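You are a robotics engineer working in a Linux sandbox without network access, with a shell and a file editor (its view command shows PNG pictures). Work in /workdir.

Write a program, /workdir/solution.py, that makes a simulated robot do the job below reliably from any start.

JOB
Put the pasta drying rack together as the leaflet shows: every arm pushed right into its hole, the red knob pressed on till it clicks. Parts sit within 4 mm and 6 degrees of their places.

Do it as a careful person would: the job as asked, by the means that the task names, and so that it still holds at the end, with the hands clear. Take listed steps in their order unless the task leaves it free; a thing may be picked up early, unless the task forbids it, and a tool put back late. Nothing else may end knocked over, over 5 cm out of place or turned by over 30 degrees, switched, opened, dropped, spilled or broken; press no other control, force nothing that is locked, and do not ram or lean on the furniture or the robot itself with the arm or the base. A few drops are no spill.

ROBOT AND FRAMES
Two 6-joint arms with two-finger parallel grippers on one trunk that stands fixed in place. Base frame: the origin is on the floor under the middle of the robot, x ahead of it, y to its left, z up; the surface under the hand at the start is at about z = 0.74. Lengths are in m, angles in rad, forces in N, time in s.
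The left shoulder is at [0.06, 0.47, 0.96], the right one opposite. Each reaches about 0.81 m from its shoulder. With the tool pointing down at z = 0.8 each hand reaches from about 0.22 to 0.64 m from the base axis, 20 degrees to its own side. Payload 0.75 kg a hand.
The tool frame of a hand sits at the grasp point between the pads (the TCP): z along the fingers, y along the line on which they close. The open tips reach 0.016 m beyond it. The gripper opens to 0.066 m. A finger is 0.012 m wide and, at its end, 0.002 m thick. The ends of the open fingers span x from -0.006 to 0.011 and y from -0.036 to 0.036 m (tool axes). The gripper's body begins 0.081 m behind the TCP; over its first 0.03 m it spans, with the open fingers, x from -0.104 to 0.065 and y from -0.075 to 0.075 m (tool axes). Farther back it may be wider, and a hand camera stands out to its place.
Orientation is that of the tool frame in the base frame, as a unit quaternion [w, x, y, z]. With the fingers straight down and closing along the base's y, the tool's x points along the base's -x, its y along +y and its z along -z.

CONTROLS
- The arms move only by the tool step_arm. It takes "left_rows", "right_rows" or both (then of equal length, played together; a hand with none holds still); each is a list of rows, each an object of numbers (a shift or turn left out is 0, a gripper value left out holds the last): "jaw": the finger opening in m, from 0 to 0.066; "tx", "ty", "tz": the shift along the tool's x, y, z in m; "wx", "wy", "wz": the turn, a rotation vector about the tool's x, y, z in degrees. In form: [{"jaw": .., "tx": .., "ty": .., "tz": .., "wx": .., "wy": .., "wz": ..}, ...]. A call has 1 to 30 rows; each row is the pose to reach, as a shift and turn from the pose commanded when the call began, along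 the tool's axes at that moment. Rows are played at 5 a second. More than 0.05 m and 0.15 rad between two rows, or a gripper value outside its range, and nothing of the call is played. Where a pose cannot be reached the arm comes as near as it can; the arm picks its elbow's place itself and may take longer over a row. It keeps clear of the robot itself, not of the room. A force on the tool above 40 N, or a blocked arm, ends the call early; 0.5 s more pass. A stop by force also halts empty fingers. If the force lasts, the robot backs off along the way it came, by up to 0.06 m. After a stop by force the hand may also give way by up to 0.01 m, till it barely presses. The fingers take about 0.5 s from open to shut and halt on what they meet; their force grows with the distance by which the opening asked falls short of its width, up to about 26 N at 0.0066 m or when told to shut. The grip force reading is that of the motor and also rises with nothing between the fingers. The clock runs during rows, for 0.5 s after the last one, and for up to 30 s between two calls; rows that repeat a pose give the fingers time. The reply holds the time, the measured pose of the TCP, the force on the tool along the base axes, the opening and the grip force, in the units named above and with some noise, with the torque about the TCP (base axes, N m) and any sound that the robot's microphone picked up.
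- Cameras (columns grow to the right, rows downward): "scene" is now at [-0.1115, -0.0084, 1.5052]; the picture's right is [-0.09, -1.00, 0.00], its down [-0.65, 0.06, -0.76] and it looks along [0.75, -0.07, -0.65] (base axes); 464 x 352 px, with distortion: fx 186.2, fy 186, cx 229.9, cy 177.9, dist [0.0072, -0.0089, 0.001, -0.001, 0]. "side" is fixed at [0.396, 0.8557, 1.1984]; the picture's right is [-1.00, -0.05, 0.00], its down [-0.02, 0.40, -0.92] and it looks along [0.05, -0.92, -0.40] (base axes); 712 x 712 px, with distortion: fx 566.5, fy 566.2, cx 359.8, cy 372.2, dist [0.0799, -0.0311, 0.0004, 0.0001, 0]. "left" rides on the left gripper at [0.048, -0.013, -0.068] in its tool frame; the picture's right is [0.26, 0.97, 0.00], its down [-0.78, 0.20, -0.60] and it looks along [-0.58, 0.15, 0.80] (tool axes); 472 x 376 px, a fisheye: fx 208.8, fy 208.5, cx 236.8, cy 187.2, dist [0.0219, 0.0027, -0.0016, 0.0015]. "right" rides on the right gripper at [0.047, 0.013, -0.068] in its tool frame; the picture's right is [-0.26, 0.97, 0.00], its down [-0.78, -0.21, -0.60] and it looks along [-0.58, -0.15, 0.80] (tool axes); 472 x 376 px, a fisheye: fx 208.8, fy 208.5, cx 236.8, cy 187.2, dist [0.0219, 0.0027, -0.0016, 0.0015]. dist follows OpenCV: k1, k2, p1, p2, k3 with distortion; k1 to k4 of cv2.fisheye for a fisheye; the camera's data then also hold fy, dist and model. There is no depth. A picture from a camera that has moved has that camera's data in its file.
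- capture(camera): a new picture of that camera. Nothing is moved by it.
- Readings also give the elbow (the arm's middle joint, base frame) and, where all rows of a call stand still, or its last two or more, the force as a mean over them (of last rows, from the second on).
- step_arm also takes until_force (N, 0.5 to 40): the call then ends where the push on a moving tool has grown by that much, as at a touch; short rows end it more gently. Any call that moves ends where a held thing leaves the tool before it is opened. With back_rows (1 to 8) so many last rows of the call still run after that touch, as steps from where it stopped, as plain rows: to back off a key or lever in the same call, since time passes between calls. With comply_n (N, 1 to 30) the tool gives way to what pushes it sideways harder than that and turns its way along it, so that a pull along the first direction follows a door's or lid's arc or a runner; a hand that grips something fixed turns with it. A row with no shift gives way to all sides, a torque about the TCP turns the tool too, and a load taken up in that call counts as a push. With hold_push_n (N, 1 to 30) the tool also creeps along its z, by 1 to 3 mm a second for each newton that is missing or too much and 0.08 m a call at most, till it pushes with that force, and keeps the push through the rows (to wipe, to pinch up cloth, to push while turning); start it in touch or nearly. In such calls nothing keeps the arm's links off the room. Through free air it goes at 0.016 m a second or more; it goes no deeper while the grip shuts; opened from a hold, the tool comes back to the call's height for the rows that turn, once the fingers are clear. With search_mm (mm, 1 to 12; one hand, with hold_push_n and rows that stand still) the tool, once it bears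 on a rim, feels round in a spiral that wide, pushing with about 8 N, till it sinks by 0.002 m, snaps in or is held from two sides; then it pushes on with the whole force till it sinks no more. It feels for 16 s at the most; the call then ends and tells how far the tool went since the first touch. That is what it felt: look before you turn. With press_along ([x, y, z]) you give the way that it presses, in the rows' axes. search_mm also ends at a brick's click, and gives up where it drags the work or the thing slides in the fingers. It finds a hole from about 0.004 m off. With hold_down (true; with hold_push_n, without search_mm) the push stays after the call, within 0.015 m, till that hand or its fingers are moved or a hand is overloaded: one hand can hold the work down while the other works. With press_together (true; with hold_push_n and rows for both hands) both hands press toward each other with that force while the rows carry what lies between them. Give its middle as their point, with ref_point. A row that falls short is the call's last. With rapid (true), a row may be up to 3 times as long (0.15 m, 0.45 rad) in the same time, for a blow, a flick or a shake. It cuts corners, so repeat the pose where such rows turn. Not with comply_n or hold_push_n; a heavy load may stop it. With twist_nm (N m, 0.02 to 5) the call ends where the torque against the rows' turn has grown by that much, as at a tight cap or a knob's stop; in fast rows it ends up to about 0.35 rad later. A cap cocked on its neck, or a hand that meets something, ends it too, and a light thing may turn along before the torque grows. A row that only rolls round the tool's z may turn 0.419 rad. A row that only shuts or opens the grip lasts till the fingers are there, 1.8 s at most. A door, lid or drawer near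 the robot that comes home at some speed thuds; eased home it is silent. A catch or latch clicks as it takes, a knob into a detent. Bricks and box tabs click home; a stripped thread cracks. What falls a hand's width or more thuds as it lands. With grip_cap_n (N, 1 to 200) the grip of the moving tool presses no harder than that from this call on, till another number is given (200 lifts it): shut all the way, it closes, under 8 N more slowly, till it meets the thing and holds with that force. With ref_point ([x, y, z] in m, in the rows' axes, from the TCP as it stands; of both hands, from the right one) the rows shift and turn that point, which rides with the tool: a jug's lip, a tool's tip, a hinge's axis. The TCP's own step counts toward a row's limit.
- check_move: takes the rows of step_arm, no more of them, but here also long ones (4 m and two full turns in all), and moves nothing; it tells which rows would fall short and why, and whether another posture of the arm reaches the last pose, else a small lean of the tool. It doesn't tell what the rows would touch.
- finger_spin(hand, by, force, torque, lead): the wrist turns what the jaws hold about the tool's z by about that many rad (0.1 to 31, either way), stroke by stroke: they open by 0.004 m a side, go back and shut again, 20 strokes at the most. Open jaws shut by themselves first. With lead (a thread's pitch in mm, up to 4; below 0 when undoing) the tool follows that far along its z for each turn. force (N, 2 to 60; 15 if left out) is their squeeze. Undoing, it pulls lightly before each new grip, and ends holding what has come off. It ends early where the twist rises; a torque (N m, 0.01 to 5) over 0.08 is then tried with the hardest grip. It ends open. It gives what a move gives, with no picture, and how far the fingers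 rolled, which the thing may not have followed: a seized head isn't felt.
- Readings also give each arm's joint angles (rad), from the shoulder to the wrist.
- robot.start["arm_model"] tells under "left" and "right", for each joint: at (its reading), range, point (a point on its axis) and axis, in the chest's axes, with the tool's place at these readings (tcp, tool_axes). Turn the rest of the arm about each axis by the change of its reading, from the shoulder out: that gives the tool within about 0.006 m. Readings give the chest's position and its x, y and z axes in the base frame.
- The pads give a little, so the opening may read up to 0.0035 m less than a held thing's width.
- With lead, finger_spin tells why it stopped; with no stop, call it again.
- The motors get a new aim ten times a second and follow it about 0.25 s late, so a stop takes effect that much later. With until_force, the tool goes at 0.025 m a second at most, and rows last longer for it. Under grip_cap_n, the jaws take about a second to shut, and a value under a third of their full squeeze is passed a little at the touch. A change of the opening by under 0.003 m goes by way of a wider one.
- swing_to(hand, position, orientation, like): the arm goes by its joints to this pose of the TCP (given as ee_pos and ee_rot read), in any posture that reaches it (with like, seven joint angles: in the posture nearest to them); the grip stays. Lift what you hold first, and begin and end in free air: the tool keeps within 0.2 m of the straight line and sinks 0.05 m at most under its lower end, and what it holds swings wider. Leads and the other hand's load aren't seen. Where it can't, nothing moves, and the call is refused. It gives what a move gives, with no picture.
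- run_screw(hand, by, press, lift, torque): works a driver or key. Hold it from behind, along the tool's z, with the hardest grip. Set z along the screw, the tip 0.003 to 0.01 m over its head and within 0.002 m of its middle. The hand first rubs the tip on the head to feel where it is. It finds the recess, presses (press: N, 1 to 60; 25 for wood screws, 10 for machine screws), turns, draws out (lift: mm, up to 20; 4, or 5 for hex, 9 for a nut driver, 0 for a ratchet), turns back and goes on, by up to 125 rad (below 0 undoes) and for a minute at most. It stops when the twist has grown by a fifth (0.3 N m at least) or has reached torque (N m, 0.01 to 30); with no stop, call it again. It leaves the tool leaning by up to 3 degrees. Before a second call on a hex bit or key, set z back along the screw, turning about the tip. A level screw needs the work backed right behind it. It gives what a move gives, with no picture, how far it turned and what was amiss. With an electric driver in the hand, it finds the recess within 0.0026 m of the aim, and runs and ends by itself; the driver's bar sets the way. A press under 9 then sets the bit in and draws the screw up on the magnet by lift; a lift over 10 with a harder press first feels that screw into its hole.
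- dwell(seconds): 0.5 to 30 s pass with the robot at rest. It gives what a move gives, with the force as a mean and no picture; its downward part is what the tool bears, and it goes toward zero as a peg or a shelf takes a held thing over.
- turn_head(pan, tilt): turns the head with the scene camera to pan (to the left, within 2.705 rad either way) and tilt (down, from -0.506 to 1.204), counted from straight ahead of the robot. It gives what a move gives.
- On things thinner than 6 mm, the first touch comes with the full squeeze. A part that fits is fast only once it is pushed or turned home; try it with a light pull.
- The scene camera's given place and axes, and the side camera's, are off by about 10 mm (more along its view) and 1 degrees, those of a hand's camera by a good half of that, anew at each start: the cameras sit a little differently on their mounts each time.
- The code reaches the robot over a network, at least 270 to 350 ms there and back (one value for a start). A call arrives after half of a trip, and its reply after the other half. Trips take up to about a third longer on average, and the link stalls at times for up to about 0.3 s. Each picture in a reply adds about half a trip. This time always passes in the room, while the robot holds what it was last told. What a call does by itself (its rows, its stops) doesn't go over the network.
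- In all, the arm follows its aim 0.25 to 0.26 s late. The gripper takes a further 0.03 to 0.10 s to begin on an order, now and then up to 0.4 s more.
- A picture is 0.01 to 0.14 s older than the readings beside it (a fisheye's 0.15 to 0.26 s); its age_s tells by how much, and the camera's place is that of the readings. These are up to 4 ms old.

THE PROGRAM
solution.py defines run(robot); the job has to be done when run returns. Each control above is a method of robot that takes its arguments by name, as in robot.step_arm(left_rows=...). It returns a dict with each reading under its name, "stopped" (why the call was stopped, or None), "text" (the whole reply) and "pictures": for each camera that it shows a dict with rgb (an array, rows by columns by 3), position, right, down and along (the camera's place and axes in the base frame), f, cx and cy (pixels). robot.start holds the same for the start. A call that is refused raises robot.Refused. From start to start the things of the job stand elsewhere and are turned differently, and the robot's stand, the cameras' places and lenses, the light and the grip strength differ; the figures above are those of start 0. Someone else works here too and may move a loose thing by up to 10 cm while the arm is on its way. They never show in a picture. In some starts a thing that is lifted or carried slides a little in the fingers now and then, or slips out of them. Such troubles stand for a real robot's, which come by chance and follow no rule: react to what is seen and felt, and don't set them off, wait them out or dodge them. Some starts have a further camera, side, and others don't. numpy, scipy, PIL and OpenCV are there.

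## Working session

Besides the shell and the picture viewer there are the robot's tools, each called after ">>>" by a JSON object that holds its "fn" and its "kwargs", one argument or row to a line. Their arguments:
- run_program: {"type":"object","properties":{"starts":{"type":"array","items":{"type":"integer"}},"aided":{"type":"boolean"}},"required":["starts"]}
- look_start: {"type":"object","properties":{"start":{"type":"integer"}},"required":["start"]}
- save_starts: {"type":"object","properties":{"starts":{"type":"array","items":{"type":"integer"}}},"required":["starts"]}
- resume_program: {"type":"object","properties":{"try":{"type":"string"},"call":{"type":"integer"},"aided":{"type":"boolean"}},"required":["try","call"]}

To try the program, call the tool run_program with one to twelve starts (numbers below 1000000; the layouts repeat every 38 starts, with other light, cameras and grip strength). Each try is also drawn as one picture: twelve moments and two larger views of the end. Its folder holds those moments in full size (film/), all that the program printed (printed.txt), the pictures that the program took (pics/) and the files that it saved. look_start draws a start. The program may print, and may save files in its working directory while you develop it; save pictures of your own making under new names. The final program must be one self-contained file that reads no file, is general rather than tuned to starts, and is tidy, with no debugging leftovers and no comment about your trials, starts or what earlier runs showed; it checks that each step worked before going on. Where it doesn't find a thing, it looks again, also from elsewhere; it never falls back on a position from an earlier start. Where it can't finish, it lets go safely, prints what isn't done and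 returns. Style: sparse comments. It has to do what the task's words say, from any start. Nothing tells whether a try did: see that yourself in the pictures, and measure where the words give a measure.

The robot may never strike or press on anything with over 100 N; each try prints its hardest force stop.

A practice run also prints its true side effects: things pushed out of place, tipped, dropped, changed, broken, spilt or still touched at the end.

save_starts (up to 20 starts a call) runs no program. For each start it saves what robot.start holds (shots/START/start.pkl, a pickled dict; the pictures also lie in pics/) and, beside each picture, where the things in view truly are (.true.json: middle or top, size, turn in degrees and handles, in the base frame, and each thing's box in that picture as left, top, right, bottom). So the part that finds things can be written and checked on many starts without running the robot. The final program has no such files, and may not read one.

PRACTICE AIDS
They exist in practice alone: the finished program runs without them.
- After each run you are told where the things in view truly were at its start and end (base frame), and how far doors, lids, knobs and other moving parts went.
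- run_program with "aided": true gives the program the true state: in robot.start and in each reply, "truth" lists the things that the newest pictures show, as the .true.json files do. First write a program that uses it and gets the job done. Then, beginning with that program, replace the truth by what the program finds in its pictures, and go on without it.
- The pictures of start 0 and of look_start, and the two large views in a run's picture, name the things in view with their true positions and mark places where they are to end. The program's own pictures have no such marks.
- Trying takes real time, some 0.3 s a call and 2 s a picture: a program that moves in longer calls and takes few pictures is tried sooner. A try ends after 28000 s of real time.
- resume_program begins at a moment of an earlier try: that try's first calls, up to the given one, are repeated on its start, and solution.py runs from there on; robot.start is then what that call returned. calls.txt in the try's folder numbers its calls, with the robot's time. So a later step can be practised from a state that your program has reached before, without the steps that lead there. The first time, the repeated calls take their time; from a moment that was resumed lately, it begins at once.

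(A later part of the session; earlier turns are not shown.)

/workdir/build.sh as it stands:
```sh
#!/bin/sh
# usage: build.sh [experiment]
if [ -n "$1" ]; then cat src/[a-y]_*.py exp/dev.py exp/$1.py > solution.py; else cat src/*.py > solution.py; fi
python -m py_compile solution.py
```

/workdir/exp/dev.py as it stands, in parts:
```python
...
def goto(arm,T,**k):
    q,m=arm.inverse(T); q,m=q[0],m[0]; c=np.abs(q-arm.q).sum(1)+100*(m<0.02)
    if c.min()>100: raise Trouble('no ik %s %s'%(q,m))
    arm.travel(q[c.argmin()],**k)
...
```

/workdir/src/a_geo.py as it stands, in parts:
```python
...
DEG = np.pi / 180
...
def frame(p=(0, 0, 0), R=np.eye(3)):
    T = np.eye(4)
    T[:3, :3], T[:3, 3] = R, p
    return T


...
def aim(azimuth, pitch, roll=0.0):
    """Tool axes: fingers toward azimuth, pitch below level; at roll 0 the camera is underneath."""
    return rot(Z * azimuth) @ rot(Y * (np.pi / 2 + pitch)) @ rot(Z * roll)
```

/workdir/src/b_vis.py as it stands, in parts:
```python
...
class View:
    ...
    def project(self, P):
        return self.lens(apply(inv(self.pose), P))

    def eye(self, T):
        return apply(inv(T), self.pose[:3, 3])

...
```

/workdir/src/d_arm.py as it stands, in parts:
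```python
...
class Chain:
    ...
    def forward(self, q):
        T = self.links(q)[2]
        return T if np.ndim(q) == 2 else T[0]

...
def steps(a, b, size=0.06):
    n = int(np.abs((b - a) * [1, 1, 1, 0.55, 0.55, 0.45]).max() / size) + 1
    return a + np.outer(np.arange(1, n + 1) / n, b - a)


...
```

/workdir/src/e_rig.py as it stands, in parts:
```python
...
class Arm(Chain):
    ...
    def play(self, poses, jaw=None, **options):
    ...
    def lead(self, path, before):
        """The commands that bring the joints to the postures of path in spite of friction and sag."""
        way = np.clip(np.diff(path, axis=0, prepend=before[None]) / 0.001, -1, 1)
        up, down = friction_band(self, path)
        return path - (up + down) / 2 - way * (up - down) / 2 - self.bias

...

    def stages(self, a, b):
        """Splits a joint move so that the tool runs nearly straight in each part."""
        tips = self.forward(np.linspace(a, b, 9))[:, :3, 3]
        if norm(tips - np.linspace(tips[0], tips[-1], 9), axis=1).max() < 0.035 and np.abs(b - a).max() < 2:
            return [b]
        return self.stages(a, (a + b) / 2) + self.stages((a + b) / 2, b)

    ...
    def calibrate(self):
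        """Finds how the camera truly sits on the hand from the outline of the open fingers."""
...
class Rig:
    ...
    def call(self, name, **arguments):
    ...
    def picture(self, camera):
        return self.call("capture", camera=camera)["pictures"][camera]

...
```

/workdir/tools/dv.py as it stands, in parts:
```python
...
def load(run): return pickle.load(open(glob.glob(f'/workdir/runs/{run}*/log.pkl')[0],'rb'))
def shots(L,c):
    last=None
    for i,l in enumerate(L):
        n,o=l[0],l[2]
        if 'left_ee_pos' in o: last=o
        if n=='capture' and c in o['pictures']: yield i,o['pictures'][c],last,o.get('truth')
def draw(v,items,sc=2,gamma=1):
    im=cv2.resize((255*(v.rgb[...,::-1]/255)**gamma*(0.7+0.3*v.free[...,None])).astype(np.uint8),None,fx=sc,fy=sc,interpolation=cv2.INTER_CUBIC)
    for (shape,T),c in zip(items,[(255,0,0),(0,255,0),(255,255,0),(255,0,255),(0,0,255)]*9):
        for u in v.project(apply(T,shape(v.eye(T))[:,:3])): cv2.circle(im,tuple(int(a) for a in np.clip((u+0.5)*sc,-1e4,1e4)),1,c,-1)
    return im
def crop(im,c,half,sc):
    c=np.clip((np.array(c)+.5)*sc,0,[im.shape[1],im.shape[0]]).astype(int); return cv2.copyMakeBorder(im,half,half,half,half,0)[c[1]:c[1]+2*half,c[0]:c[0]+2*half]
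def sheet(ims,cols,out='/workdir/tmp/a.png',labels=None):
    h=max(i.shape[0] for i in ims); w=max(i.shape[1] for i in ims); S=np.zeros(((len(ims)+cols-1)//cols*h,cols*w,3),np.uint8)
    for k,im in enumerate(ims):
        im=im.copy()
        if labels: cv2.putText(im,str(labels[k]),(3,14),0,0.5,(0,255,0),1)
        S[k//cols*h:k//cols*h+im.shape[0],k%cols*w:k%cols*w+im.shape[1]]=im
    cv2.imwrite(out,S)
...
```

>>> {"fn": "run_program", "kwargs": {
  "starts": [0,1,2,3,5,9,12,16,21,25,29,37],
  "aided": true
}}

```text
start 0: the program ran to its end; ended at 1 s after 1 calls; force stops 0; side effects: none; picture: runs/033_start0/film.png
truly, at the start (base frame, m): rack foot middle [0.412, 0.001, 0.753], turned 110.0 degrees; rack post middle [0.695, 0.236, 0.862], turned -60.0 degrees; drying arm middle [0.393, 0.295, 0.77], turned -99.0 degrees; drying arm middle [0.424, -0.346, 0.77], turned -64.0 degrees; drying arm middle [0.441, 0.288, 0.77], turned -99.0 degrees; drying arm middle [0.467, -0.325, 0.77], turned -64.0 degrees; drying arm middle [0.488, 0.28, 0.77], turned -99.0 degrees; drying arm middle [0.51, -0.304, 0.77], turned -64.0 degrees; drying arm middle [0.535, 0.273, 0.77], turned -99.0 degrees; drying arm middle [0.553, -0.283, 0.77], turned -64.0 degrees; top knob middle [0.615, -0.248, 0.773], turned 112.0 degrees; drying board middle [0.518, 0.276, 0.756], turned -99.0 degrees; drying board middle [0.535, -0.291, 0.754], turned -64.0 degrees
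truly, at the end (base frame, m): rack foot middle [0.412, 0.001, 0.753], turned 110.0 degrees; rack post middle [0.695, 0.236, 0.862], turned -60.0 degrees; drying arm middle [0.393, 0.295, 0.77], turned -99.0 degrees; drying arm middle [0.424, -0.346, 0.77], turned -64.0 degrees; drying arm middle [0.441, 0.288, 0.77], turned -99.0 degrees; drying arm middle [0.467, -0.325, 0.77], turned -64.0 degrees; drying arm middle [0.488, 0.28, 0.77], turned -99.0 degrees; drying arm middle [0.51, -0.304, 0.77], turned -64.0 degrees; drying arm middle [0.535, 0.273, 0.77], turned -99.0 degrees; drying arm middle [0.553, -0.283, 0.77], turned -64.0 degrees; top knob middle [0.615, -0.248, 0.773], turned 112.0 degrees; drying board middle [0.535, -0.291, 0.754], turned -64.0 degrees; drying board middle [0.518, 0.276, 0.756], turned -99.0 degrees
Traceback (most recent call last):
  File "solution.py", line 737, in run
    try: main(Logged(robot))
         ~~~~^^^^^^^^^^^^^^^
  File "solution.py", line 777, in main
    a.slide(frame(Z*max(1.1-a.pose[2,3],0.01))@a.pose,step=0.025)
    ~~~~~~~^^^^^^^^^^^^^^^^^^^^^^^^^^^^^^^^^^^^^^^^^^^^^^^^^^^^^^
  File "solution.py", line 632, in slide
    raise Trouble(f"the {self.side} arm can't reach")
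<run_path>.Trouble: the right arm can't reach

start 1: the program ran to its end; ended at 14 s after 11 calls; force stops 0; side effects: none; picture: runs/033_start1/film.png
truly, at the start (base frame, m): rack foot middle [0.599, -0.067, 0.753], turned 26.0 degrees; rack post middle [0.58, 0.3, 0.874], turned -107.0 degrees; drying arm middle [0.333, 0.178, 0.77], turned -71.0 degrees; drying arm middle [0.351, -0.37, 0.77], turned -90.0 degrees; drying arm middle [0.379, 0.194, 0.77], turned -71.0 degrees; drying arm middle [0.399, -0.37, 0.77], turned -90.0 degrees; drying arm middle [0.424, 0.209, 0.77], turned -71.0 degrees; drying arm middle [0.447, -0.37, 0.77], turned -90.0 degrees; drying arm middle [0.469, 0.225, 0.77], turned -71.0 degrees; drying arm middle [0.495, -0.37, 0.77], turned -90.0 degrees; top knob middle [0.65, -0.32, 0.761], turned 125.0 degrees; drying board middle [0.475, -0.37, 0.754], turned -90.0 degrees; drying board middle [0.452, 0.219, 0.756], turned -71.0 degrees
truly, at the end (base frame, m): rack foot middle [0.599, -0.067, 0.753], turned 26.0 degrees; rack post middle [0.58, 0.3, 0.874], turned -107.0 degrees; drying arm middle [0.333, 0.178, 0.77], turned -71.0 degrees; drying arm middle [0.351, -0.37, 0.77], turned -90.0 degrees; drying arm middle [0.379, 0.194, 0.77], turned -71.0 degrees; drying arm middle [0.399, -0.37, 0.77], turned -90.0 degrees; drying arm middle [0.424, 0.209, 0.77], turned -71.0 degrees; drying arm middle [0.447, -0.37, 0.77], turned -90.0 degrees; drying arm middle [0.469, 0.225, 0.77], turned -71.0 degrees; drying arm middle [0.495, -0.37, 0.77], turned -90.0 degrees; top knob middle [0.65, -0.32, 0.761], turned 125.0 degrees; drying board middle [0.475, -0.37, 0.754], turned -90.0 degrees
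True
True

start 2: the program ran to its end; ended at 2 s after 1 calls; force stops 0; side effects: none; picture: runs/033_start2/film.png
truly, at the start (base frame, m): rack foot middle [0.388, 0.034, 0.753], turned -103.0 degrees; rack post middle [0.661, 0.045, 0.862], turned 81.0 degrees; drying arm middle [0.315, 0.308, 0.77], turned -86.0 degrees; drying arm middle [0.343, -0.256, 0.77], turned -87.0 degrees; drying arm middle [0.363, 0.312, 0.77], turned -86.0 degrees; drying arm middle [0.391, -0.254, 0.77], turned -87.0 degrees; drying arm middle [0.411, 0.315, 0.77], turned -86.0 degrees; drying arm middle [0.439, -0.251, 0.77], turned -87.0 degrees; drying arm middle [0.459, 0.319, 0.77], turned -86.0 degrees; drying arm middle [0.487, -0.249, 0.77], turned -87.0 degrees; top knob middle [0.658, -0.237, 0.761], turned 89.0 degrees; drying board middle [0.441, 0.318, 0.756], turned -86.0 degrees; drying board middle [0.467, -0.25, 0.754], turned -87.0 degrees
truly, at the end (base frame, m): rack foot middle [0.388, 0.034, 0.753], turned -103.0 degrees; rack post middle [0.661, 0.045, 0.862], turned 81.0 degrees; drying arm middle [0.315, 0.308, 0.77], turned -86.0 degrees; drying arm middle [0.343, -0.256, 0.77], turned -87.0 degrees; drying arm middle [0.363, 0.312, 0.77], turned -86.0 degrees; drying arm middle [0.391, -0.254, 0.77], turned -87.0 degrees; drying arm middle [0.411, 0.315, 0.77], turned -86.0 degrees; drying arm middle [0.439, -0.251, 0.77], turned -87.0 degrees; drying arm middle [0.459, 0.319, 0.77], turned -86.0 degrees; drying arm middle [0.487, -0.249, 0.77], turned -87.0 degrees; top knob middle [0.658, -0.237, 0.761], turned 89.0 degrees; drying board middle [0.467, -0.25, 0.754], turned -87.0 degrees; drying board middle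 [0.441, 0.318, 0.756], turned -86.0 degrees
Traceback (most recent call last):
  File "solution.py", line 737, in run
    try: main(Logged(robot))
         ~~~~^^^^^^^^^^^^^^^
  File "solution.py", line 777, in main
    a.slide(frame(Z*max(1.1-a.pose[2,3],0.01))@a.pose,step=0.025)
    ~~~~~~~^^^^^^^^^^^^^^^^^^^^^^^^^^^^^^^^^^^^^^^^^^^^^^^^^^^^^^
  File "solution.py", line 632, in slide
    raise Trouble(f"the {self.side} arm can't reach")
<run_path>.Trouble: the right arm can't reach

start 3: the program ran to its end; ended at 2 s after 1 calls; force stops 0; side effects: none; picture: runs/033_start3/film.png
truly, at the start (base frame, m): rack foot middle [0.547, 0.104, 0.753], turned 2.0 degrees; rack post middle [0.427, 0.226, 0.862], turned -167.0 degrees; drying arm middle [0.469, 0.308, 0.77], turned -87.0 degrees; drying arm middle [0.479, -0.259, 0.77], turned -93.0 degrees; drying arm middle [0.517, 0.311, 0.77], turned -87.0 degrees; drying arm middle [0.527, -0.261, 0.77], turned -93.0 degrees; drying arm middle [0.565, 0.314, 0.77], turned -87.0 degrees; drying arm middle [0.575, -0.264, 0.77], turned -93.0 degrees; drying arm middle [0.613, 0.317, 0.77], turned -87.0 degrees; drying arm middle [0.623, -0.266, 0.77], turned -93.0 degrees; top knob middle [0.73, -0.298, 0.773], turned 30.0 degrees; drying board middle [0.595, 0.316, 0.756], turned -87.0 degrees; drying board middle [0.603, -0.265, 0.754], turned -93.0 degrees
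truly, at the end (base frame, m): rack foot middle [0.547, 0.104, 0.753], turned 2.0 degrees; rack post middle [0.427, 0.226, 0.862], turned -167.0 degrees; drying arm middle [0.469, 0.308, 0.77], turned -87.0 degrees; drying arm middle [0.479, -0.259, 0.77], turned -93.0 degrees; drying arm middle [0.517, 0.311, 0.77], turned -87.0 degrees; drying arm middle [0.527, -0.261, 0.77], turned -93.0 degrees; drying arm middle [0.565, 0.314, 0.77], turned -87.0 degrees; drying arm middle [0.575, -0.264, 0.77], turned -93.0 degrees; drying arm middle [0.613, 0.317, 0.77], turned -87.0 degrees; drying arm middle [0.623, -0.266, 0.77], turned -93.0 degrees; top knob middle [0.73, -0.298, 0.773], turned 30.0 degrees; drying board middle [0.595, 0.316, 0.756], turned -87.0 degrees; drying board middle [0.603, -0.265, 0.754], turned -93.0 degrees
Traceback (most recent call last):
  File "solution.py", line 737, in run
    try: main(Logged(robot))
         ~~~~^^^^^^^^^^^^^^^
  File "solution.py", line 777, in main
    a.slide(frame(Z*max(1.1-a.pose[2,3],0.01))@a.pose,step=0.025)
    ~~~~~~~^^^^^^^^^^^^^^^^^^^^^^^^^^^^^^^^^^^^^^^^^^^^^^^^^^^^^^
  File "solution.py", line 632, in slide
    raise Trouble(f"the {self.side} arm can't reach")
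<run_path>.Trouble: the right arm can't reach

start 5: the program ran to its end; ended at 16 s after 11 calls; force stops 0; side effects: none; picture: runs/033_start5/film.png
truly, at the start (base frame, m): rack foot middle [0.555, -0.079, 0.753], turned -137.0 degrees; rack post middle [0.646, 0.076, 0.862], turned -164.0 degrees; drying arm middle [0.325, 0.224, 0.77], turned -89.0 degrees; drying arm middle [0.335, -0.376, 0.77], turned -84.0 degrees; drying arm middle [0.373, 0.225, 0.77], turned -89.0 degrees; drying arm middle [0.383, -0.371, 0.77], turned -84.0 degrees; drying arm middle [0.421, 0.225, 0.77], turned -89.0 degrees; drying arm middle [0.43, -0.367, 0.77], turned -84.0 degrees; drying arm middle [0.469, 0.225, 0.77], turned -89.0 degrees; drying arm middle [0.478, -0.362, 0.77], turned -84.0 degrees; top knob middle [0.605, -0.394, 0.773], turned 122.0 degrees; drying board middle [0.451, 0.225, 0.756], turned -89.0 degrees; drying board middle [0.458, -0.364, 0.754], turned -84.0 degrees
truly, at the end (base frame, m): rack foot middle [0.555, -0.079, 0.753], turned -137.0 degrees; rack post middle [0.646, 0.076, 0.862], turned -164.0 degrees; drying arm middle [0.325, 0.224, 0.77], turned -89.0 degrees; drying arm middle [0.335, -0.376, 0.77], turned -84.0 degrees; drying arm middle [0.373, 0.225, 0.77], turned -89.0 degrees; drying arm middle [0.383, -0.371, 0.77], turned -84.0 degrees; drying arm middle [0.421, 0.225, 0.77], turned -89.0 degrees; drying arm middle [0.43, -0.367, 0.77], turned -84.0 degrees; drying arm middle [0.469, 0.225, 0.77], turned -89.0 degrees; drying arm middle [0.478, -0.362, 0.77], turned -84.0 degrees; top knob middle [0.605, -0.394, 0.773], turned 122.0 degrees; drying board middle [0.458, -0.364, 0.754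], turned -84.0 degrees
True
True

start 9: the program ran to its end; ended at 1 s after 1 calls; force stops 0; side effects: none; picture: runs/033_start9/film.png
truly, at the start (base frame, m): rack foot middle [0.558, 0.087, 0.753], turned 136.0 degrees; rack post middle [0.444, 0.302, 0.862], turned -50.0 degrees; drying arm middle [0.349, 0.43, 0.77], turned -90.0 degrees; drying arm middle [0.363, -0.166, 0.77], turned -92.0 degrees; drying arm middle [0.397, 0.43, 0.77], turned -90.0 degrees; drying arm middle [0.411, -0.167, 0.77], turned -92.0 degrees; drying arm middle [0.445, 0.43, 0.77], turned -90.0 degrees; drying arm middle [0.459, -0.169, 0.77], turned -92.0 degrees; drying arm middle [0.493, 0.43, 0.77], turned -90.0 degrees; drying arm middle [0.507, -0.17, 0.77], turned -92.0 degrees; top knob middle [0.636, -0.175, 0.773], turned -118.0 degrees; drying board middle [0.475, 0.43, 0.756], turned -90.0 degrees; drying board middle [0.487, -0.169, 0.754], turned -92.0 degrees
truly, at the end (base frame, m): rack foot middle [0.558, 0.087, 0.753], turned 136.0 degrees; rack post middle [0.444, 0.302, 0.862], turned -50.0 degrees; drying arm middle [0.349, 0.43, 0.77], turned -90.0 degrees; drying arm middle [0.363, -0.166, 0.77], turned -92.0 degrees; drying arm middle [0.397, 0.43, 0.77], turned -90.0 degrees; drying arm middle [0.411, -0.167, 0.77], turned -92.0 degrees; drying arm middle [0.445, 0.43, 0.77], turned -90.0 degrees; drying arm middle [0.459, -0.169, 0.77], turned -92.0 degrees; drying arm middle [0.493, 0.43, 0.77], turned -90.0 degrees; drying arm middle [0.507, -0.17, 0.77], turned -92.0 degrees; top knob middle [0.636, -0.175, 0.773], turned -118.0 degrees; drying board middle [0.475, 0.43, 0.756], turned -90.0 degrees; drying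 board middle [0.487, -0.169, 0.754], turned -92.0 degrees
Traceback (most recent call last):
  File "solution.py", line 737, in run
    try: main(Logged(robot))
         ~~~~^^^^^^^^^^^^^^^
  File "solution.py", line 777, in main
    a.slide(frame(Z*max(1.1-a.pose[2,3],0.01))@a.pose,step=0.025)
    ~~~~~~~^^^^^^^^^^^^^^^^^^^^^^^^^^^^^^^^^^^^^^^^^^^^^^^^^^^^^^
  File "solution.py", line 632, in slide
    raise Trouble(f"the {self.side} arm can't reach")
<run_path>.Trouble: the right arm can't reach

start 12: the program ran to its end; ended at 15 s after 11 calls; force stops 0; side effects: none; picture: runs/033_start12/film.png
truly, at the start (base frame, m): rack foot middle [0.521, -0.049, 0.753], turned -148.0 degrees; rack post middle [0.321, 0.152, 0.862], turned -175.0 degrees; drying arm middle [0.299, 0.28, 0.77], turned -90.0 degrees; drying arm middle [0.301, -0.32, 0.77], turned -90.0 degrees; drying arm middle [0.347, 0.28, 0.77], turned -90.0 degrees; drying arm middle [0.349, -0.32, 0.77], turned -90.0 degrees; drying arm middle [0.395, 0.28, 0.77], turned -90.0 degrees; drying arm middle [0.397, -0.32, 0.77], turned -90.0 degrees; drying arm middle [0.443, 0.28, 0.77], turned -90.0 degrees; drying arm middle [0.445, -0.32, 0.77], turned -90.0 degrees; top knob middle [0.51, -0.308, 0.773], turned -61.0 degrees; drying board middle [0.425, 0.28, 0.756], turned -90.0 degrees; drying board middle [0.425, -0.32, 0.754], turned -90.0 degrees
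truly, at the end (base frame, m): rack foot middle [0.521, -0.049, 0.753], turned -148.0 degrees; rack post middle [0.321, 0.152, 0.862], turned -175.0 degrees; drying arm middle [0.299, 0.28, 0.77], turned -90.0 degrees; drying arm middle [0.301, -0.32, 0.77], turned -90.0 degrees; drying arm middle [0.347, 0.28, 0.77], turned -90.0 degrees; drying arm middle [0.349, -0.32, 0.77], turned -90.0 degrees; drying arm middle [0.395, 0.28, 0.77], turned -90.0 degrees; drying arm middle [0.397, -0.32, 0.77], turned -90.0 degrees; drying arm middle [0.443, 0.28, 0.77], turned -90.0 degrees; drying arm middle [0.445, -0.32, 0.77], turned -90.0 degrees; top knob middle [0.51, -0.308, 0.773], turned -61.0 degrees; drying board middle [0.425, -0.32, 0.754], turned -90.0 degrees; drying board middle [0.425, 0.28, 0.756], turned -90.0 degrees
True
True

start 16: the program ran to its end; ended at 14 s after 11 calls; force stops 0; side effects: none; picture: runs/033_start16/film.png
truly, at the start (base frame, m): rack foot middle [0.571, 0.067, 0.753], turned -16.0 degrees; rack post middle [0.365, 0.076, 0.862], turned -67.0 degrees; drying arm middle [0.352, 0.333, 0.77], turned -97.0 degrees; drying arm middle [0.337, -0.251, 0.77], turned -92.0 degrees; drying arm middle [0.4, 0.327, 0.77], turned -97.0 degrees; drying arm middle [0.385, -0.252, 0.77], turned -92.0 degrees; drying arm middle [0.447, 0.32, 0.77], turned -97.0 degrees; drying arm middle [0.433, -0.254, 0.77], turned -92.0 degrees; drying arm middle [0.495, 0.314, 0.77], turned -97.0 degrees; drying arm middle [0.481, -0.255, 0.77], turned -92.0 degrees; top knob middle [0.657, -0.296, 0.761], turned 121.0 degrees; drying board middle [0.477, 0.317, 0.756], turned -97.0 degrees; drying board middle [0.461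, -0.254, 0.754], turned -92.0 degrees
truly, at the end (base frame, m): rack foot middle [0.571, 0.067, 0.753], turned -16.0 degrees; rack post middle [0.365, 0.076, 0.862], turned -67.0 degrees; drying arm middle [0.352, 0.333, 0.77], turned -97.0 degrees; drying arm middle [0.337, -0.251, 0.77], turned -92.0 degrees; drying arm middle [0.4, 0.327, 0.77], turned -97.0 degrees; drying arm middle [0.385, -0.252, 0.77], turned -92.0 degrees; drying arm middle [0.447, 0.32, 0.77], turned -97.0 degrees; drying arm middle [0.433, -0.254, 0.77], turned -92.0 degrees; drying arm middle [0.495, 0.314, 0.77], turned -97.0 degrees; drying arm middle [0.481, -0.255, 0.77], turned -92.0 degrees; top knob middle [0.657, -0.296, 0.761], turned 121.0 degrees; drying board middle [0.477, 0.317, 0.756], turned -97.0 degrees; drying board middle [0.461, -0.254, 0.754], turned -92.0 degrees
True
True

start 21: the program ran to its end; ended at 2 s after 1 calls; force stops 0; side effects: none; picture: runs/033_start21/film.png
truly, at the start (base frame, m): rack foot middle [0.49, 0.041, 0.753], turned 132.0 degrees; rack post middle [0.778, 0.252, 0.862], turned 8.0 degrees; drying arm middle [0.441, 0.308, 0.77], turned -85.0 degrees; drying arm middle [0.451, -0.27, 0.77], turned -90.0 degrees; drying arm middle [0.488, 0.312, 0.77], turned -85.0 degrees; drying arm middle [0.499, -0.27, 0.77], turned -90.0 degrees; drying arm middle [0.536, 0.316, 0.77], turned -85.0 degrees; drying arm middle [0.547, -0.27, 0.77], turned -90.0 degrees; drying arm middle [0.584, 0.321, 0.77], turned -85.0 degrees; drying arm middle [0.595, -0.27, 0.77], turned -90.0 degrees; top knob middle [0.739, -0.27, 0.761], turned -88.0 degrees; drying board middle [0.566, 0.319, 0.756], turned -85.0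 degrees; drying board middle [0.575, -0.27, 0.754], turned -90.0 degrees
truly, at the end (base frame, m): rack foot middle [0.49, 0.041, 0.753], turned 132.0 degrees; rack post middle [0.778, 0.252, 0.862], turned 8.0 degrees; drying arm middle [0.441, 0.308, 0.77], turned -85.0 degrees; drying arm middle [0.451, -0.27, 0.77], turned -90.0 degrees; drying arm middle [0.488, 0.312, 0.77], turned -85.0 degrees; drying arm middle [0.499, -0.27, 0.77], turned -90.0 degrees; drying arm middle [0.536, 0.316, 0.77], turned -85.0 degrees; drying arm middle [0.547, -0.27, 0.77], turned -90.0 degrees; drying arm middle [0.584, 0.321, 0.77], turned -85.0 degrees; drying arm middle [0.595, -0.27, 0.77], turned -90.0 degrees; top knob middle [0.739, -0.27, 0.761], turned -88.0 degrees; drying board middle [0.566, 0.319, 0.756], turned -85.0 degrees; drying board middle [0.575, -0.27, 0.754], turned -90.0 degrees
Traceback (most recent call last):
  File "solution.py", line 737, in run
    try: main(Logged(robot))
         ~~~~^^^^^^^^^^^^^^^
  File "solution.py", line 777, in main
    a.slide(frame(Z*max(1.1-a.pose[2,3],0.01))@a.pose,step=0.025)
    ~~~~~~~^^^^^^^^^^^^^^^^^^^^^^^^^^^^^^^^^^^^^^^^^^^^^^^^^^^^^^
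  File "solution.py", line 632, in slide
    raise Trouble(f"the {self.side} arm can't reach")
<run_path>.Trouble: the right arm can't reach

start 25: the program ran to its end; ended at 1 s after 1 calls; force stops 0; side effects: none; picture: runs/033_start25/film.png
truly, at the start (base frame, m): rack foot middle [0.589, 0.064, 0.753], turned -166.0 degrees; rack post middle [0.309, 0.078, 0.862], turned 120.0 degrees; drying arm middle [0.358, 0.276, 0.77], turned -88.0 degrees; drying arm middle [0.338, -0.298, 0.77], turned -96.0 degrees; drying arm middle [0.406, 0.278, 0.77], turned -88.0 degrees; drying arm middle [0.386, -0.303, 0.77], turned -96.0 degrees; drying arm middle [0.454, 0.279, 0.77], turned -88.0 degrees; drying arm middle [0.434, -0.307, 0.77], turned -96.0 degrees; drying arm middle [0.502, 0.281, 0.77], turned -88.0 degrees; drying arm middle [0.481, -0.312, 0.77], turned -96.0 degrees; top knob middle [0.707, -0.278, 0.758], turned -84.0 degrees; drying board middle [0.461, -0.31, 0.754], turned -96.0 degrees; drying board middle [0.484, 0.28, 0.756], turned -88.0 degrees
truly, at the end (base frame, m): rack foot middle [0.589, 0.064, 0.753], turned -166.0 degrees; rack post middle [0.309, 0.078, 0.862], turned 120.0 degrees; drying arm middle [0.358, 0.276, 0.77], turned -88.0 degrees; drying arm middle [0.338, -0.298, 0.77], turned -96.0 degrees; drying arm middle [0.406, 0.278, 0.77], turned -88.0 degrees; drying arm middle [0.386, -0.303, 0.77], turned -96.0 degrees; drying arm middle [0.454, 0.279, 0.77], turned -88.0 degrees; drying arm middle [0.434, -0.307, 0.77], turned -96.0 degrees; drying arm middle [0.502, 0.281, 0.77], turned -88.0 degrees; drying arm middle [0.481, -0.312, 0.77], turned -96.0 degrees; top knob middle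 [0.707, -0.278, 0.758], turned -84.0 degrees; drying board middle [0.461, -0.31, 0.754], turned -96.0 degrees; drying board middle [0.484, 0.28, 0.756], turned -88.0 degrees
Traceback (most recent call last):
  File "solution.py", line 737, in run
    try: main(Logged(robot))
         ~~~~^^^^^^^^^^^^^^^
  File "solution.py", line 777, in main
    a.slide(frame(Z*max(1.1-a.pose[2,3],0.01))@a.pose,step=0.025)
    ~~~~~~~^^^^^^^^^^^^^^^^^^^^^^^^^^^^^^^^^^^^^^^^^^^^^^^^^^^^^^
  File "solution.py", line 632, in slide
    raise Trouble(f"the {self.side} arm can't reach")
<run_path>.Trouble: the right arm can't reach

start 29: the program ran to its end; ended at 2 s after 1 calls; force stops 0; side effects: none; picture: runs/033_start29/film.png
truly, at the start (base frame, m): rack foot middle [0.399, -0.036, 0.753], turned 67.0 degrees; rack post middle [0.273, 0.133, 0.862], turned -137.0 degrees; drying arm middle [0.308, 0.274, 0.77], turned -89.0 degrees; drying arm middle [0.301, -0.32, 0.77], turned -90.0 degrees; drying arm middle [0.356, 0.275, 0.77], turned -89.0 degrees; drying arm middle [0.349, -0.32, 0.77], turned -90.0 degrees; drying arm middle [0.404, 0.276, 0.77], turned -89.0 degrees; drying arm middle [0.397, -0.32, 0.77], turned -90.0 degrees; drying arm middle [0.452, 0.277, 0.77], turned -89.0 degrees; drying arm middle [0.445, -0.32, 0.77], turned -90.0 degrees; top knob middle [0.554, -0.26, 0.773], turned -56.0 degrees; drying board middle [0.434, 0.277, 0.756], turned -89.0 degrees; drying board middle [0.425, -0.32, 0.754], turned -90.0 degrees
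truly, at the end (base frame, m): rack foot middle [0.399, -0.036, 0.753], turned 67.0 degrees; rack post middle [0.273, 0.133, 0.862], turned -137.0 degrees; drying arm middle [0.308, 0.274, 0.77], turned -89.0 degrees; drying arm middle [0.301, -0.32, 0.77], turned -90.0 degrees; drying arm middle [0.356, 0.275, 0.77], turned -89.0 degrees; drying arm middle [0.349, -0.32, 0.77], turned -90.0 degrees; drying arm middle [0.404, 0.276, 0.77], turned -89.0 degrees; drying arm middle [0.397, -0.32, 0.77], turned -90.0 degrees; drying arm middle [0.452, 0.277, 0.77], turned -89.0 degrees; drying arm middle [0.445, -0.32, 0.77], turned -90.0 degrees; top knob middle [0.554, -0.26, 0.773], turned -56.0 degrees; drying board middle [0.425, -0.32, 0.754], turned -90.0 degrees; drying board middle [0.434, 0.277, 0.756], turned -89.0 degrees
Traceback (most recent call last):
  File "solution.py", line 737, in run
    try: main(Logged(robot))
         ~~~~^^^^^^^^^^^^^^^
  File "solution.py", line 777, in main
    a.slide(frame(Z*max(1.1-a.pose[2,3],0.01))@a.pose,step=0.025)
    ~~~~~~~^^^^^^^^^^^^^^^^^^^^^^^^^^^^^^^^^^^^^^^^^^^^^^^^^^^^^^
  File "solution.py", line 632, in slide
    raise Trouble(f"the {self.side} arm can't reach")
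<run_path>.Trouble: the right arm can't reach

start 37: the program ran to its end; ended at 2 s after 1 calls; force stops 0; side effects: none; picture: runs/033_start37/film.png
truly, at the start (base frame, m): rack foot middle [0.556, -0.019, 0.753], turned 146.0 degrees; rack post middle [0.771, 0.147, 0.862], turned -28.0 degrees; drying arm middle [0.448, 0.297, 0.77], turned -78.0 degrees; drying arm middle [0.465, -0.255, 0.77], turned -94.0 degrees; drying arm middle [0.495, 0.307, 0.77], turned -78.0 degrees; drying arm middle [0.513, -0.258, 0.77], turned -94.0 degrees; drying arm middle [0.542, 0.317, 0.77], turned -78.0 degrees; drying arm middle [0.561, -0.262, 0.77], turned -94.0 degrees; drying arm middle [0.589, 0.327, 0.77], turned -78.0 degrees; drying arm middle [0.609, -0.265, 0.77], turned -94.0 degrees; top knob middle [0.717, -0.209, 0.773], turned 139.0 degrees; drying board middle [0.571, 0.323, 0.756], turned -78.0 degrees; drying board middle [0.589, -0.264, 0.754], turned -94.0 degrees
truly, at the end (base frame, m): rack foot middle [0.556, -0.019, 0.753], turned 146.0 degrees; rack post middle [0.771, 0.147, 0.862], turned -28.0 degrees; drying arm middle [0.448, 0.297, 0.77], turned -78.0 degrees; drying arm middle [0.465, -0.255, 0.77], turned -94.0 degrees; drying arm middle [0.495, 0.307, 0.77], turned -78.0 degrees; drying arm middle [0.513, -0.258, 0.77], turned -94.0 degrees; drying arm middle [0.542, 0.317, 0.77], turned -78.0 degrees; drying arm middle [0.561, -0.262, 0.77], turned -94.0 degrees; drying arm middle [0.589, 0.327, 0.77], turned -78.0 degrees; drying arm middle [0.609, -0.265, 0.77], turned -94.0 degrees; top knob middle [0.717, -0.209, 0.773], turned 139.0 degrees; drying board middle [0.571, 0.323, 0.756],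 turned -78.0 degrees; drying board middle [0.589, -0.264, 0.754], turned -94.0 degrees
Traceback (most recent call last):
  File "solution.py", line 737, in run
    try: main(Logged(robot))
         ~~~~^^^^^^^^^^^^^^^
  File "solution.py", line 777, in main
    a.slide(frame(Z*max(1.1-a.pose[2,3],0.01))@a.pose,step=0.025)
    ~~~~~~~^^^^^^^^^^^^^^^^^^^^^^^^^^^^^^^^^^^^^^^^^^^^^^^^^^^^^^
  File "solution.py", line 632, in slide
    raise Trouble(f"the {self.side} arm can't reach")
<run_path>.Trouble: the right arm can't reach
```

```bash
cd /workdir; python - <<'EOF'
s=open('src/e_rig.py').read()
s=s.replace('''    def stages(self, a, b):''','''    def glide(self, q, **options):
        self.play(self.forward(self.lead(steps(self.q, q), self.q)), **options)

    def rise(self, height=1.1):
        """Lifts the hand by the shoulder, which takes it straight up at first."""
        path = self.q - np.outer(np.arange(0, 1, 0.02), np.eye(6)[1])
        self.glide(path[np.argmax(self.forward(path)[:, 2, 3] > height)])

    def stages(self, a, b):''')
open('src/e_rig.py','w').write(s)
EOF
cat > exp/e22.py <<'EOF'
def main(r):
    g=Rig(r); L,R=g.left,g.right
    for a in (L,R): a.rise()
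    for a in (L,R):
        goto(a,frame(np.array([0.33,-0.44,1.13])*a.flip,aim(0,55*DEG)))
        if not a.calibrate(): print('NOCAL')
    for pan,tilt in ((0,0.85),(0.0,0.45)):
        g.call('turn_head',pan=pan,tilt=tilt); g.picture('scene')
EOF
./build.sh e22
```

```text
(no output)
```

>>> {"fn": "run_program", "kwargs": {
  "starts": [0,2,3,9,21,25,29,37],
  "aided": true
}}

```text
start 0: the program ran to its end; ended at 14 s after 11 calls; force stops 0; side effects: none; picture: runs/034_start0/film.png
truly, at the start (base frame, m): rack foot middle [0.412, 0.001, 0.753], turned 110.0 degrees; rack post middle [0.695, 0.236, 0.862], turned -60.0 degrees; drying arm middle [0.393, 0.295, 0.77], turned -99.0 degrees; drying arm middle [0.424, -0.346, 0.77], turned -64.0 degrees; drying arm middle [0.441, 0.288, 0.77], turned -99.0 degrees; drying arm middle [0.467, -0.325, 0.77], turned -64.0 degrees; drying arm middle [0.488, 0.28, 0.77], turned -99.0 degrees; drying arm middle [0.51, -0.304, 0.77], turned -64.0 degrees; drying arm middle [0.535, 0.273, 0.77], turned -99.0 degrees; drying arm middle [0.553, -0.283, 0.77], turned -64.0 degrees; top knob middle [0.615, -0.248, 0.773], turned 112.0 degrees; drying board middle [0.518, 0.276, 0.756], turned -99.0 degrees; drying board middle [0.535, -0.291, 0.754], turned -64.0 degrees
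truly, at the end (base frame, m): rack foot middle [0.412, 0.001, 0.753], turned 110.0 degrees; rack post middle [0.695, 0.236, 0.862], turned -60.0 degrees; drying arm middle [0.393, 0.295, 0.77], turned -99.0 degrees; drying arm middle [0.424, -0.346, 0.77], turned -64.0 degrees; drying arm middle [0.441, 0.288, 0.77], turned -99.0 degrees; drying arm middle [0.467, -0.325, 0.77], turned -64.0 degrees; drying arm middle [0.488, 0.28, 0.77], turned -99.0 degrees; drying arm middle [0.51, -0.304, 0.77], turned -64.0 degrees; drying arm middle [0.535, 0.273, 0.77], turned -99.0 degrees; drying arm middle [0.553, -0.283, 0.77], turned -64.0 degrees; top knob middle [0.615, -0.248, 0.773], turned 112.0 degrees

start 2: the program ran to its end; ended at 15 s after 11 calls; force stops 0; side effects: none; picture: runs/034_start2/film.png
truly, at the start (base frame, m): rack foot middle [0.388, 0.034, 0.753], turned -103.0 degrees; rack post middle [0.661, 0.045, 0.862], turned 81.0 degrees; drying arm middle [0.315, 0.308, 0.77], turned -86.0 degrees; drying arm middle [0.343, -0.256, 0.77], turned -87.0 degrees; drying arm middle [0.363, 0.312, 0.77], turned -86.0 degrees; drying arm middle [0.391, -0.254, 0.77], turned -87.0 degrees; drying arm middle [0.411, 0.315, 0.77], turned -86.0 degrees; drying arm middle [0.439, -0.251, 0.77], turned -87.0 degrees; drying arm middle [0.459, 0.319, 0.77], turned -86.0 degrees; drying arm middle [0.487, -0.249, 0.77], turned -87.0 degrees; top knob middle [0.658, -0.237, 0.761], turned 89.0 degrees; drying board middle [0.441, 0.318, 0.756], turned -86.0 degrees; drying board middle [0.467, -0.25, 0.754], turned -87.0 degrees
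truly, at the end (base frame, m): rack foot middle [0.388, 0.034, 0.753], turned -103.0 degrees; rack post middle [0.661, 0.045, 0.862], turned 81.0 degrees; drying arm middle [0.315, 0.308, 0.77], turned -86.0 degrees; drying arm middle [0.343, -0.256, 0.77], turned -87.0 degrees; drying arm middle [0.363, 0.312, 0.77], turned -86.0 degrees; drying arm middle [0.391, -0.254, 0.77], turned -87.0 degrees; drying arm middle [0.411, 0.315, 0.77], turned -86.0 degrees; drying arm middle [0.439, -0.251, 0.77], turned -87.0 degrees; drying arm middle [0.459, 0.319, 0.77], turned -86.0 degrees; drying arm middle [0.487, -0.249, 0.77], turned -87.0 degrees; top knob middle [0.658, -0.237, 0.761], turned 89.0 degrees; drying board middle [0.441, 0.318, 0.756], turned -86.0 degrees; drying board middle [0.467, -0.25, 0.754], turned -87.0 degrees

start 3: the program ran to its end; ended at 15 s after 11 calls; force stops 0; side effects: none; picture: runs/034_start3/film.png
truly, at the start (base frame, m): rack foot middle [0.547, 0.104, 0.753], turned 2.0 degrees; rack post middle [0.427, 0.226, 0.862], turned -167.0 degrees; drying arm middle [0.469, 0.308, 0.77], turned -87.0 degrees; drying arm middle [0.479, -0.259, 0.77], turned -93.0 degrees; drying arm middle [0.517, 0.311, 0.77], turned -87.0 degrees; drying arm middle [0.527, -0.261, 0.77], turned -93.0 degrees; drying arm middle [0.565, 0.314, 0.77], turned -87.0 degrees; drying arm middle [0.575, -0.264, 0.77], turned -93.0 degrees; drying arm middle [0.613, 0.317, 0.77], turned -87.0 degrees; drying arm middle [0.623, -0.266, 0.77], turned -93.0 degrees; top knob middle [0.73, -0.298, 0.773], turned 30.0 degrees; drying board middle [0.595, 0.316, 0.756], turned -87.0 degrees; drying board middle [0.603, -0.265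, 0.754], turned -93.0 degrees
truly, at the end (base frame, m): rack foot middle [0.547, 0.104, 0.753], turned 2.0 degrees; rack post middle [0.427, 0.226, 0.862], turned -167.0 degrees; drying arm middle [0.469, 0.308, 0.77], turned -87.0 degrees; drying arm middle [0.479, -0.259, 0.77], turned -93.0 degrees; drying arm middle [0.517, 0.311, 0.77], turned -87.0 degrees; drying arm middle [0.527, -0.261, 0.77], turned -93.0 degrees; drying arm middle [0.565, 0.314, 0.77], turned -87.0 degrees; drying arm middle [0.575, -0.264, 0.77], turned -93.0 degrees; drying arm middle [0.613, 0.317, 0.77], turned -87.0 degrees; drying arm middle [0.623, -0.266, 0.77], turned -93.0 degrees; top knob middle [0.73, -0.298, 0.773], turned 30.0 degrees

start 9: the program ran to its end; ended at 14 s after 11 calls; force stops 0; side effects: none; picture: runs/034_start9/film.png
truly, at the start (base frame, m): rack foot middle [0.558, 0.087, 0.753], turned 136.0 degrees; rack post middle [0.444, 0.302, 0.862], turned -50.0 degrees; drying arm middle [0.349, 0.43, 0.77], turned -90.0 degrees; drying arm middle [0.363, -0.166, 0.77], turned -92.0 degrees; drying arm middle [0.397, 0.43, 0.77], turned -90.0 degrees; drying arm middle [0.411, -0.167, 0.77], turned -92.0 degrees; drying arm middle [0.445, 0.43, 0.77], turned -90.0 degrees; drying arm middle [0.459, -0.169, 0.77], turned -92.0 degrees; drying arm middle [0.493, 0.43, 0.77], turned -90.0 degrees; drying arm middle [0.507, -0.17, 0.77], turned -92.0 degrees; top knob middle [0.636, -0.175, 0.773], turned -118.0 degrees; drying board middle [0.475, 0.43, 0.756], turned -90.0 degrees; drying board middle [0.487, -0.169, 0.754], turned -92.0 degrees
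truly, at the end (base frame, m): rack foot middle [0.558, 0.087, 0.753], turned 136.0 degrees; rack post middle [0.444, 0.302, 0.862], turned -50.0 degrees; drying arm middle [0.349, 0.43, 0.77], turned -90.0 degrees; drying arm middle [0.363, -0.166, 0.77], turned -92.0 degrees; drying arm middle [0.397, 0.43, 0.77], turned -90.0 degrees; drying arm middle [0.411, -0.167, 0.77], turned -92.0 degrees; drying arm middle [0.445, 0.43, 0.77], turned -90.0 degrees; drying arm middle [0.459, -0.169, 0.77], turned -92.0 degrees; drying arm middle [0.493, 0.43, 0.77], turned -90.0 degrees; drying arm middle [0.507, -0.17, 0.77], turned -92.0 degrees; top knob middle [0.636, -0.175, 0.773], turned -118.0 degrees; drying board middle [0.475, 0.43, 0.756], turned -90.0 degrees

start 21: the program ran to its end; ended at 14 s after 11 calls; force stops 0; side effects: none; picture: runs/034_start21/film.png
truly, at the start (base frame, m): rack foot middle [0.49, 0.041, 0.753], turned 132.0 degrees; rack post middle [0.778, 0.252, 0.862], turned 8.0 degrees; drying arm middle [0.441, 0.308, 0.77], turned -85.0 degrees; drying arm middle [0.451, -0.27, 0.77], turned -90.0 degrees; drying arm middle [0.488, 0.312, 0.77], turned -85.0 degrees; drying arm middle [0.499, -0.27, 0.77], turned -90.0 degrees; drying arm middle [0.536, 0.316, 0.77], turned -85.0 degrees; drying arm middle [0.547, -0.27, 0.77], turned -90.0 degrees; drying arm middle [0.584, 0.321, 0.77], turned -85.0 degrees; drying arm middle [0.595, -0.27, 0.77], turned -90.0 degrees; top knob middle [0.739, -0.27, 0.761], turned -88.0 degrees; drying board middle [0.566, 0.319, 0.756], turned -85.0 degrees; drying board middle [0.575, -0.27, 0.754], turned -90.0 degrees
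truly, at the end (base frame, m): rack foot middle [0.49, 0.041, 0.753], turned 132.0 degrees; rack post middle [0.778, 0.252, 0.862], turned 8.0 degrees; drying arm middle [0.441, 0.308, 0.77], turned -85.0 degrees; drying arm middle [0.451, -0.27, 0.77], turned -90.0 degrees; drying arm middle [0.488, 0.312, 0.77], turned -85.0 degrees; drying arm middle [0.499, -0.27, 0.77], turned -90.0 degrees; drying arm middle [0.536, 0.316, 0.77], turned -85.0 degrees; drying arm middle [0.547, -0.27, 0.77], turned -90.0 degrees; drying arm middle [0.584, 0.321, 0.77], turned -85.0 degrees; drying arm middle [0.595, -0.27, 0.77], turned -90.0 degrees; top knob middle [0.739, -0.27, 0.761], turned -88.0 degrees

start 25: the program ran to its end; ended at 14 s after 11 calls; force stops 0; side effects: none; picture: runs/034_start25/film.png
truly, at the start (base frame, m): rack foot middle [0.589, 0.064, 0.753], turned -166.0 degrees; rack post middle [0.309, 0.078, 0.862], turned 120.0 degrees; drying arm middle [0.358, 0.276, 0.77], turned -88.0 degrees; drying arm middle [0.338, -0.298, 0.77], turned -96.0 degrees; drying arm middle [0.406, 0.278, 0.77], turned -88.0 degrees; drying arm middle [0.386, -0.303, 0.77], turned -96.0 degrees; drying arm middle [0.454, 0.279, 0.77], turned -88.0 degrees; drying arm middle [0.434, -0.307, 0.77], turned -96.0 degrees; drying arm middle [0.502, 0.281, 0.77], turned -88.0 degrees; drying arm middle [0.481, -0.312, 0.77], turned -96.0 degrees; top knob middle [0.707, -0.278, 0.758], turned -84.0 degrees; drying board middle [0.461, -0.31, 0.754], turned -96.0 degrees; drying board middle [0.484, 0.28, 0.756], turned -88.0 degrees
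truly, at the end (base frame, m): rack foot middle [0.589, 0.064, 0.753], turned -166.0 degrees; rack post middle [0.309, 0.078, 0.862], turned 120.0 degrees; drying arm middle [0.358, 0.276, 0.77], turned -88.0 degrees; drying arm middle [0.338, -0.298, 0.77], turned -96.0 degrees; drying arm middle [0.406, 0.278, 0.77], turned -88.0 degrees; drying arm middle [0.386, -0.303, 0.77], turned -96.0 degrees; drying arm middle [0.454, 0.279, 0.77], turned -88.0 degrees; drying arm middle [0.434, -0.307, 0.77], turned -96.0 degrees; drying arm middle [0.502, 0.281, 0.77], turned -88.0 degrees; drying arm middle [0.481, -0.312, 0.77], turned -96.0 degrees; top knob middle [0.707, -0.278, 0.758], turned -84.0 degrees; drying board middle [0.461, -0.31, 0.754], turned -96.0 degrees; drying board middle [0.484, 0.28, 0.756], turned -88.0 degrees

start 29: the program ran to its end; ended at 14 s after 11 calls; force stops 0; side effects: none; picture: runs/034_start29/film.png
truly, at the start (base frame, m): rack foot middle [0.399, -0.036, 0.753], turned 67.0 degrees; rack post middle [0.273, 0.133, 0.862], turned -137.0 degrees; drying arm middle [0.308, 0.274, 0.77], turned -89.0 degrees; drying arm middle [0.301, -0.32, 0.77], turned -90.0 degrees; drying arm middle [0.356, 0.275, 0.77], turned -89.0 degrees; drying arm middle [0.349, -0.32, 0.77], turned -90.0 degrees; drying arm middle [0.404, 0.276, 0.77], turned -89.0 degrees; drying arm middle [0.397, -0.32, 0.77], turned -90.0 degrees; drying arm middle [0.452, 0.277, 0.77], turned -89.0 degrees; drying arm middle [0.445, -0.32, 0.77], turned -90.0 degrees; top knob middle [0.554, -0.26, 0.773], turned -56.0 degrees; drying board middle [0.434, 0.277, 0.756], turned -89.0 degrees; drying board middle [0.425,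 -0.32, 0.754], turned -90.0 degrees
truly, at the end (base frame, m): rack foot middle [0.399, -0.036, 0.753], turned 67.0 degrees; rack post middle [0.273, 0.133, 0.862], turned -137.0 degrees; drying arm middle [0.308, 0.274, 0.77], turned -89.0 degrees; drying arm middle [0.301, -0.32, 0.77], turned -90.0 degrees; drying arm middle [0.356, 0.275, 0.77], turned -89.0 degrees; drying arm middle [0.349, -0.32, 0.77], turned -90.0 degrees; drying arm middle [0.404, 0.276, 0.77], turned -89.0 degrees; drying arm middle [0.397, -0.32, 0.77], turned -90.0 degrees; drying arm middle [0.452, 0.277, 0.77], turned -89.0 degrees; drying arm middle [0.445, -0.32, 0.77], turned -90.0 degrees; top knob middle [0.554, -0.26, 0.773], turned -56.0 degrees; drying board middle [0.425, -0.32, 0.754], turned -90.0 degrees; drying board middle [0.434, 0.277, 0.756], turned -89.0 degrees

start 37: the program ran to its end; ended at 15 s after 11 calls; force stops 0; side effects: none; picture: runs/034_start37/film.png
truly, at the start (base frame, m): rack foot middle [0.556, -0.019, 0.753], turned 146.0 degrees; rack post middle [0.771, 0.147, 0.862], turned -28.0 degrees; drying arm middle [0.448, 0.297, 0.77], turned -78.0 degrees; drying arm middle [0.465, -0.255, 0.77], turned -94.0 degrees; drying arm middle [0.495, 0.307, 0.77], turned -78.0 degrees; drying arm middle [0.513, -0.258, 0.77], turned -94.0 degrees; drying arm middle [0.542, 0.317, 0.77], turned -78.0 degrees; drying arm middle [0.561, -0.262, 0.77], turned -94.0 degrees; drying arm middle [0.589, 0.327, 0.77], turned -78.0 degrees; drying arm middle [0.609, -0.265, 0.77], turned -94.0 degrees; top knob middle [0.717, -0.209, 0.773], turned 139.0 degrees; drying board middle [0.571, 0.323, 0.756], turned -78.0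 degrees; drying board middle [0.589, -0.264, 0.754], turned -94.0 degrees
truly, at the end (base frame, m): rack foot middle [0.556, -0.019, 0.753], turned 146.0 degrees; rack post middle [0.771, 0.147, 0.862], turned -28.0 degrees; drying arm middle [0.448, 0.297, 0.77], turned -78.0 degrees; drying arm middle [0.465, -0.255, 0.77], turned -94.0 degrees; drying arm middle [0.495, 0.307, 0.77], turned -78.0 degrees; drying arm middle [0.513, -0.258, 0.77], turned -94.0 degrees; drying arm middle [0.542, 0.317, 0.77], turned -78.0 degrees; drying arm middle [0.561, -0.262, 0.77], turned -94.0 degrees; drying arm middle [0.589, 0.327, 0.77], turned -78.0 degrees; drying arm middle [0.609, -0.265, 0.77], turned -94.0 degrees; top knob middle [0.717, -0.209, 0.773], turned 139.0 degrees
```

```bash
cd /workdir; cat > tmp/s2.py <<'EOF'
exec(open('/workdir/tools/dv.py').read())
ims=[];lab=[]
for f in sorted(glob.glob('/workdir/runs/03[34]*/log.pkl')):
    L=pickle.load(open(f,'rb')); S=list(shots(L,'scene'))
    if not S: continue
    p=S[0][1]; v=View(p); c=v.project(np.array([0.55,0,0.8])); im=crop(draw(v,[],2),c,250,2)[120:390]; ims.append(im); lab.append(f.split('/')[3])
sheet(ims,3,labels=lab)
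EOF
python tmp/s2.py
```

```text
(no output)
```

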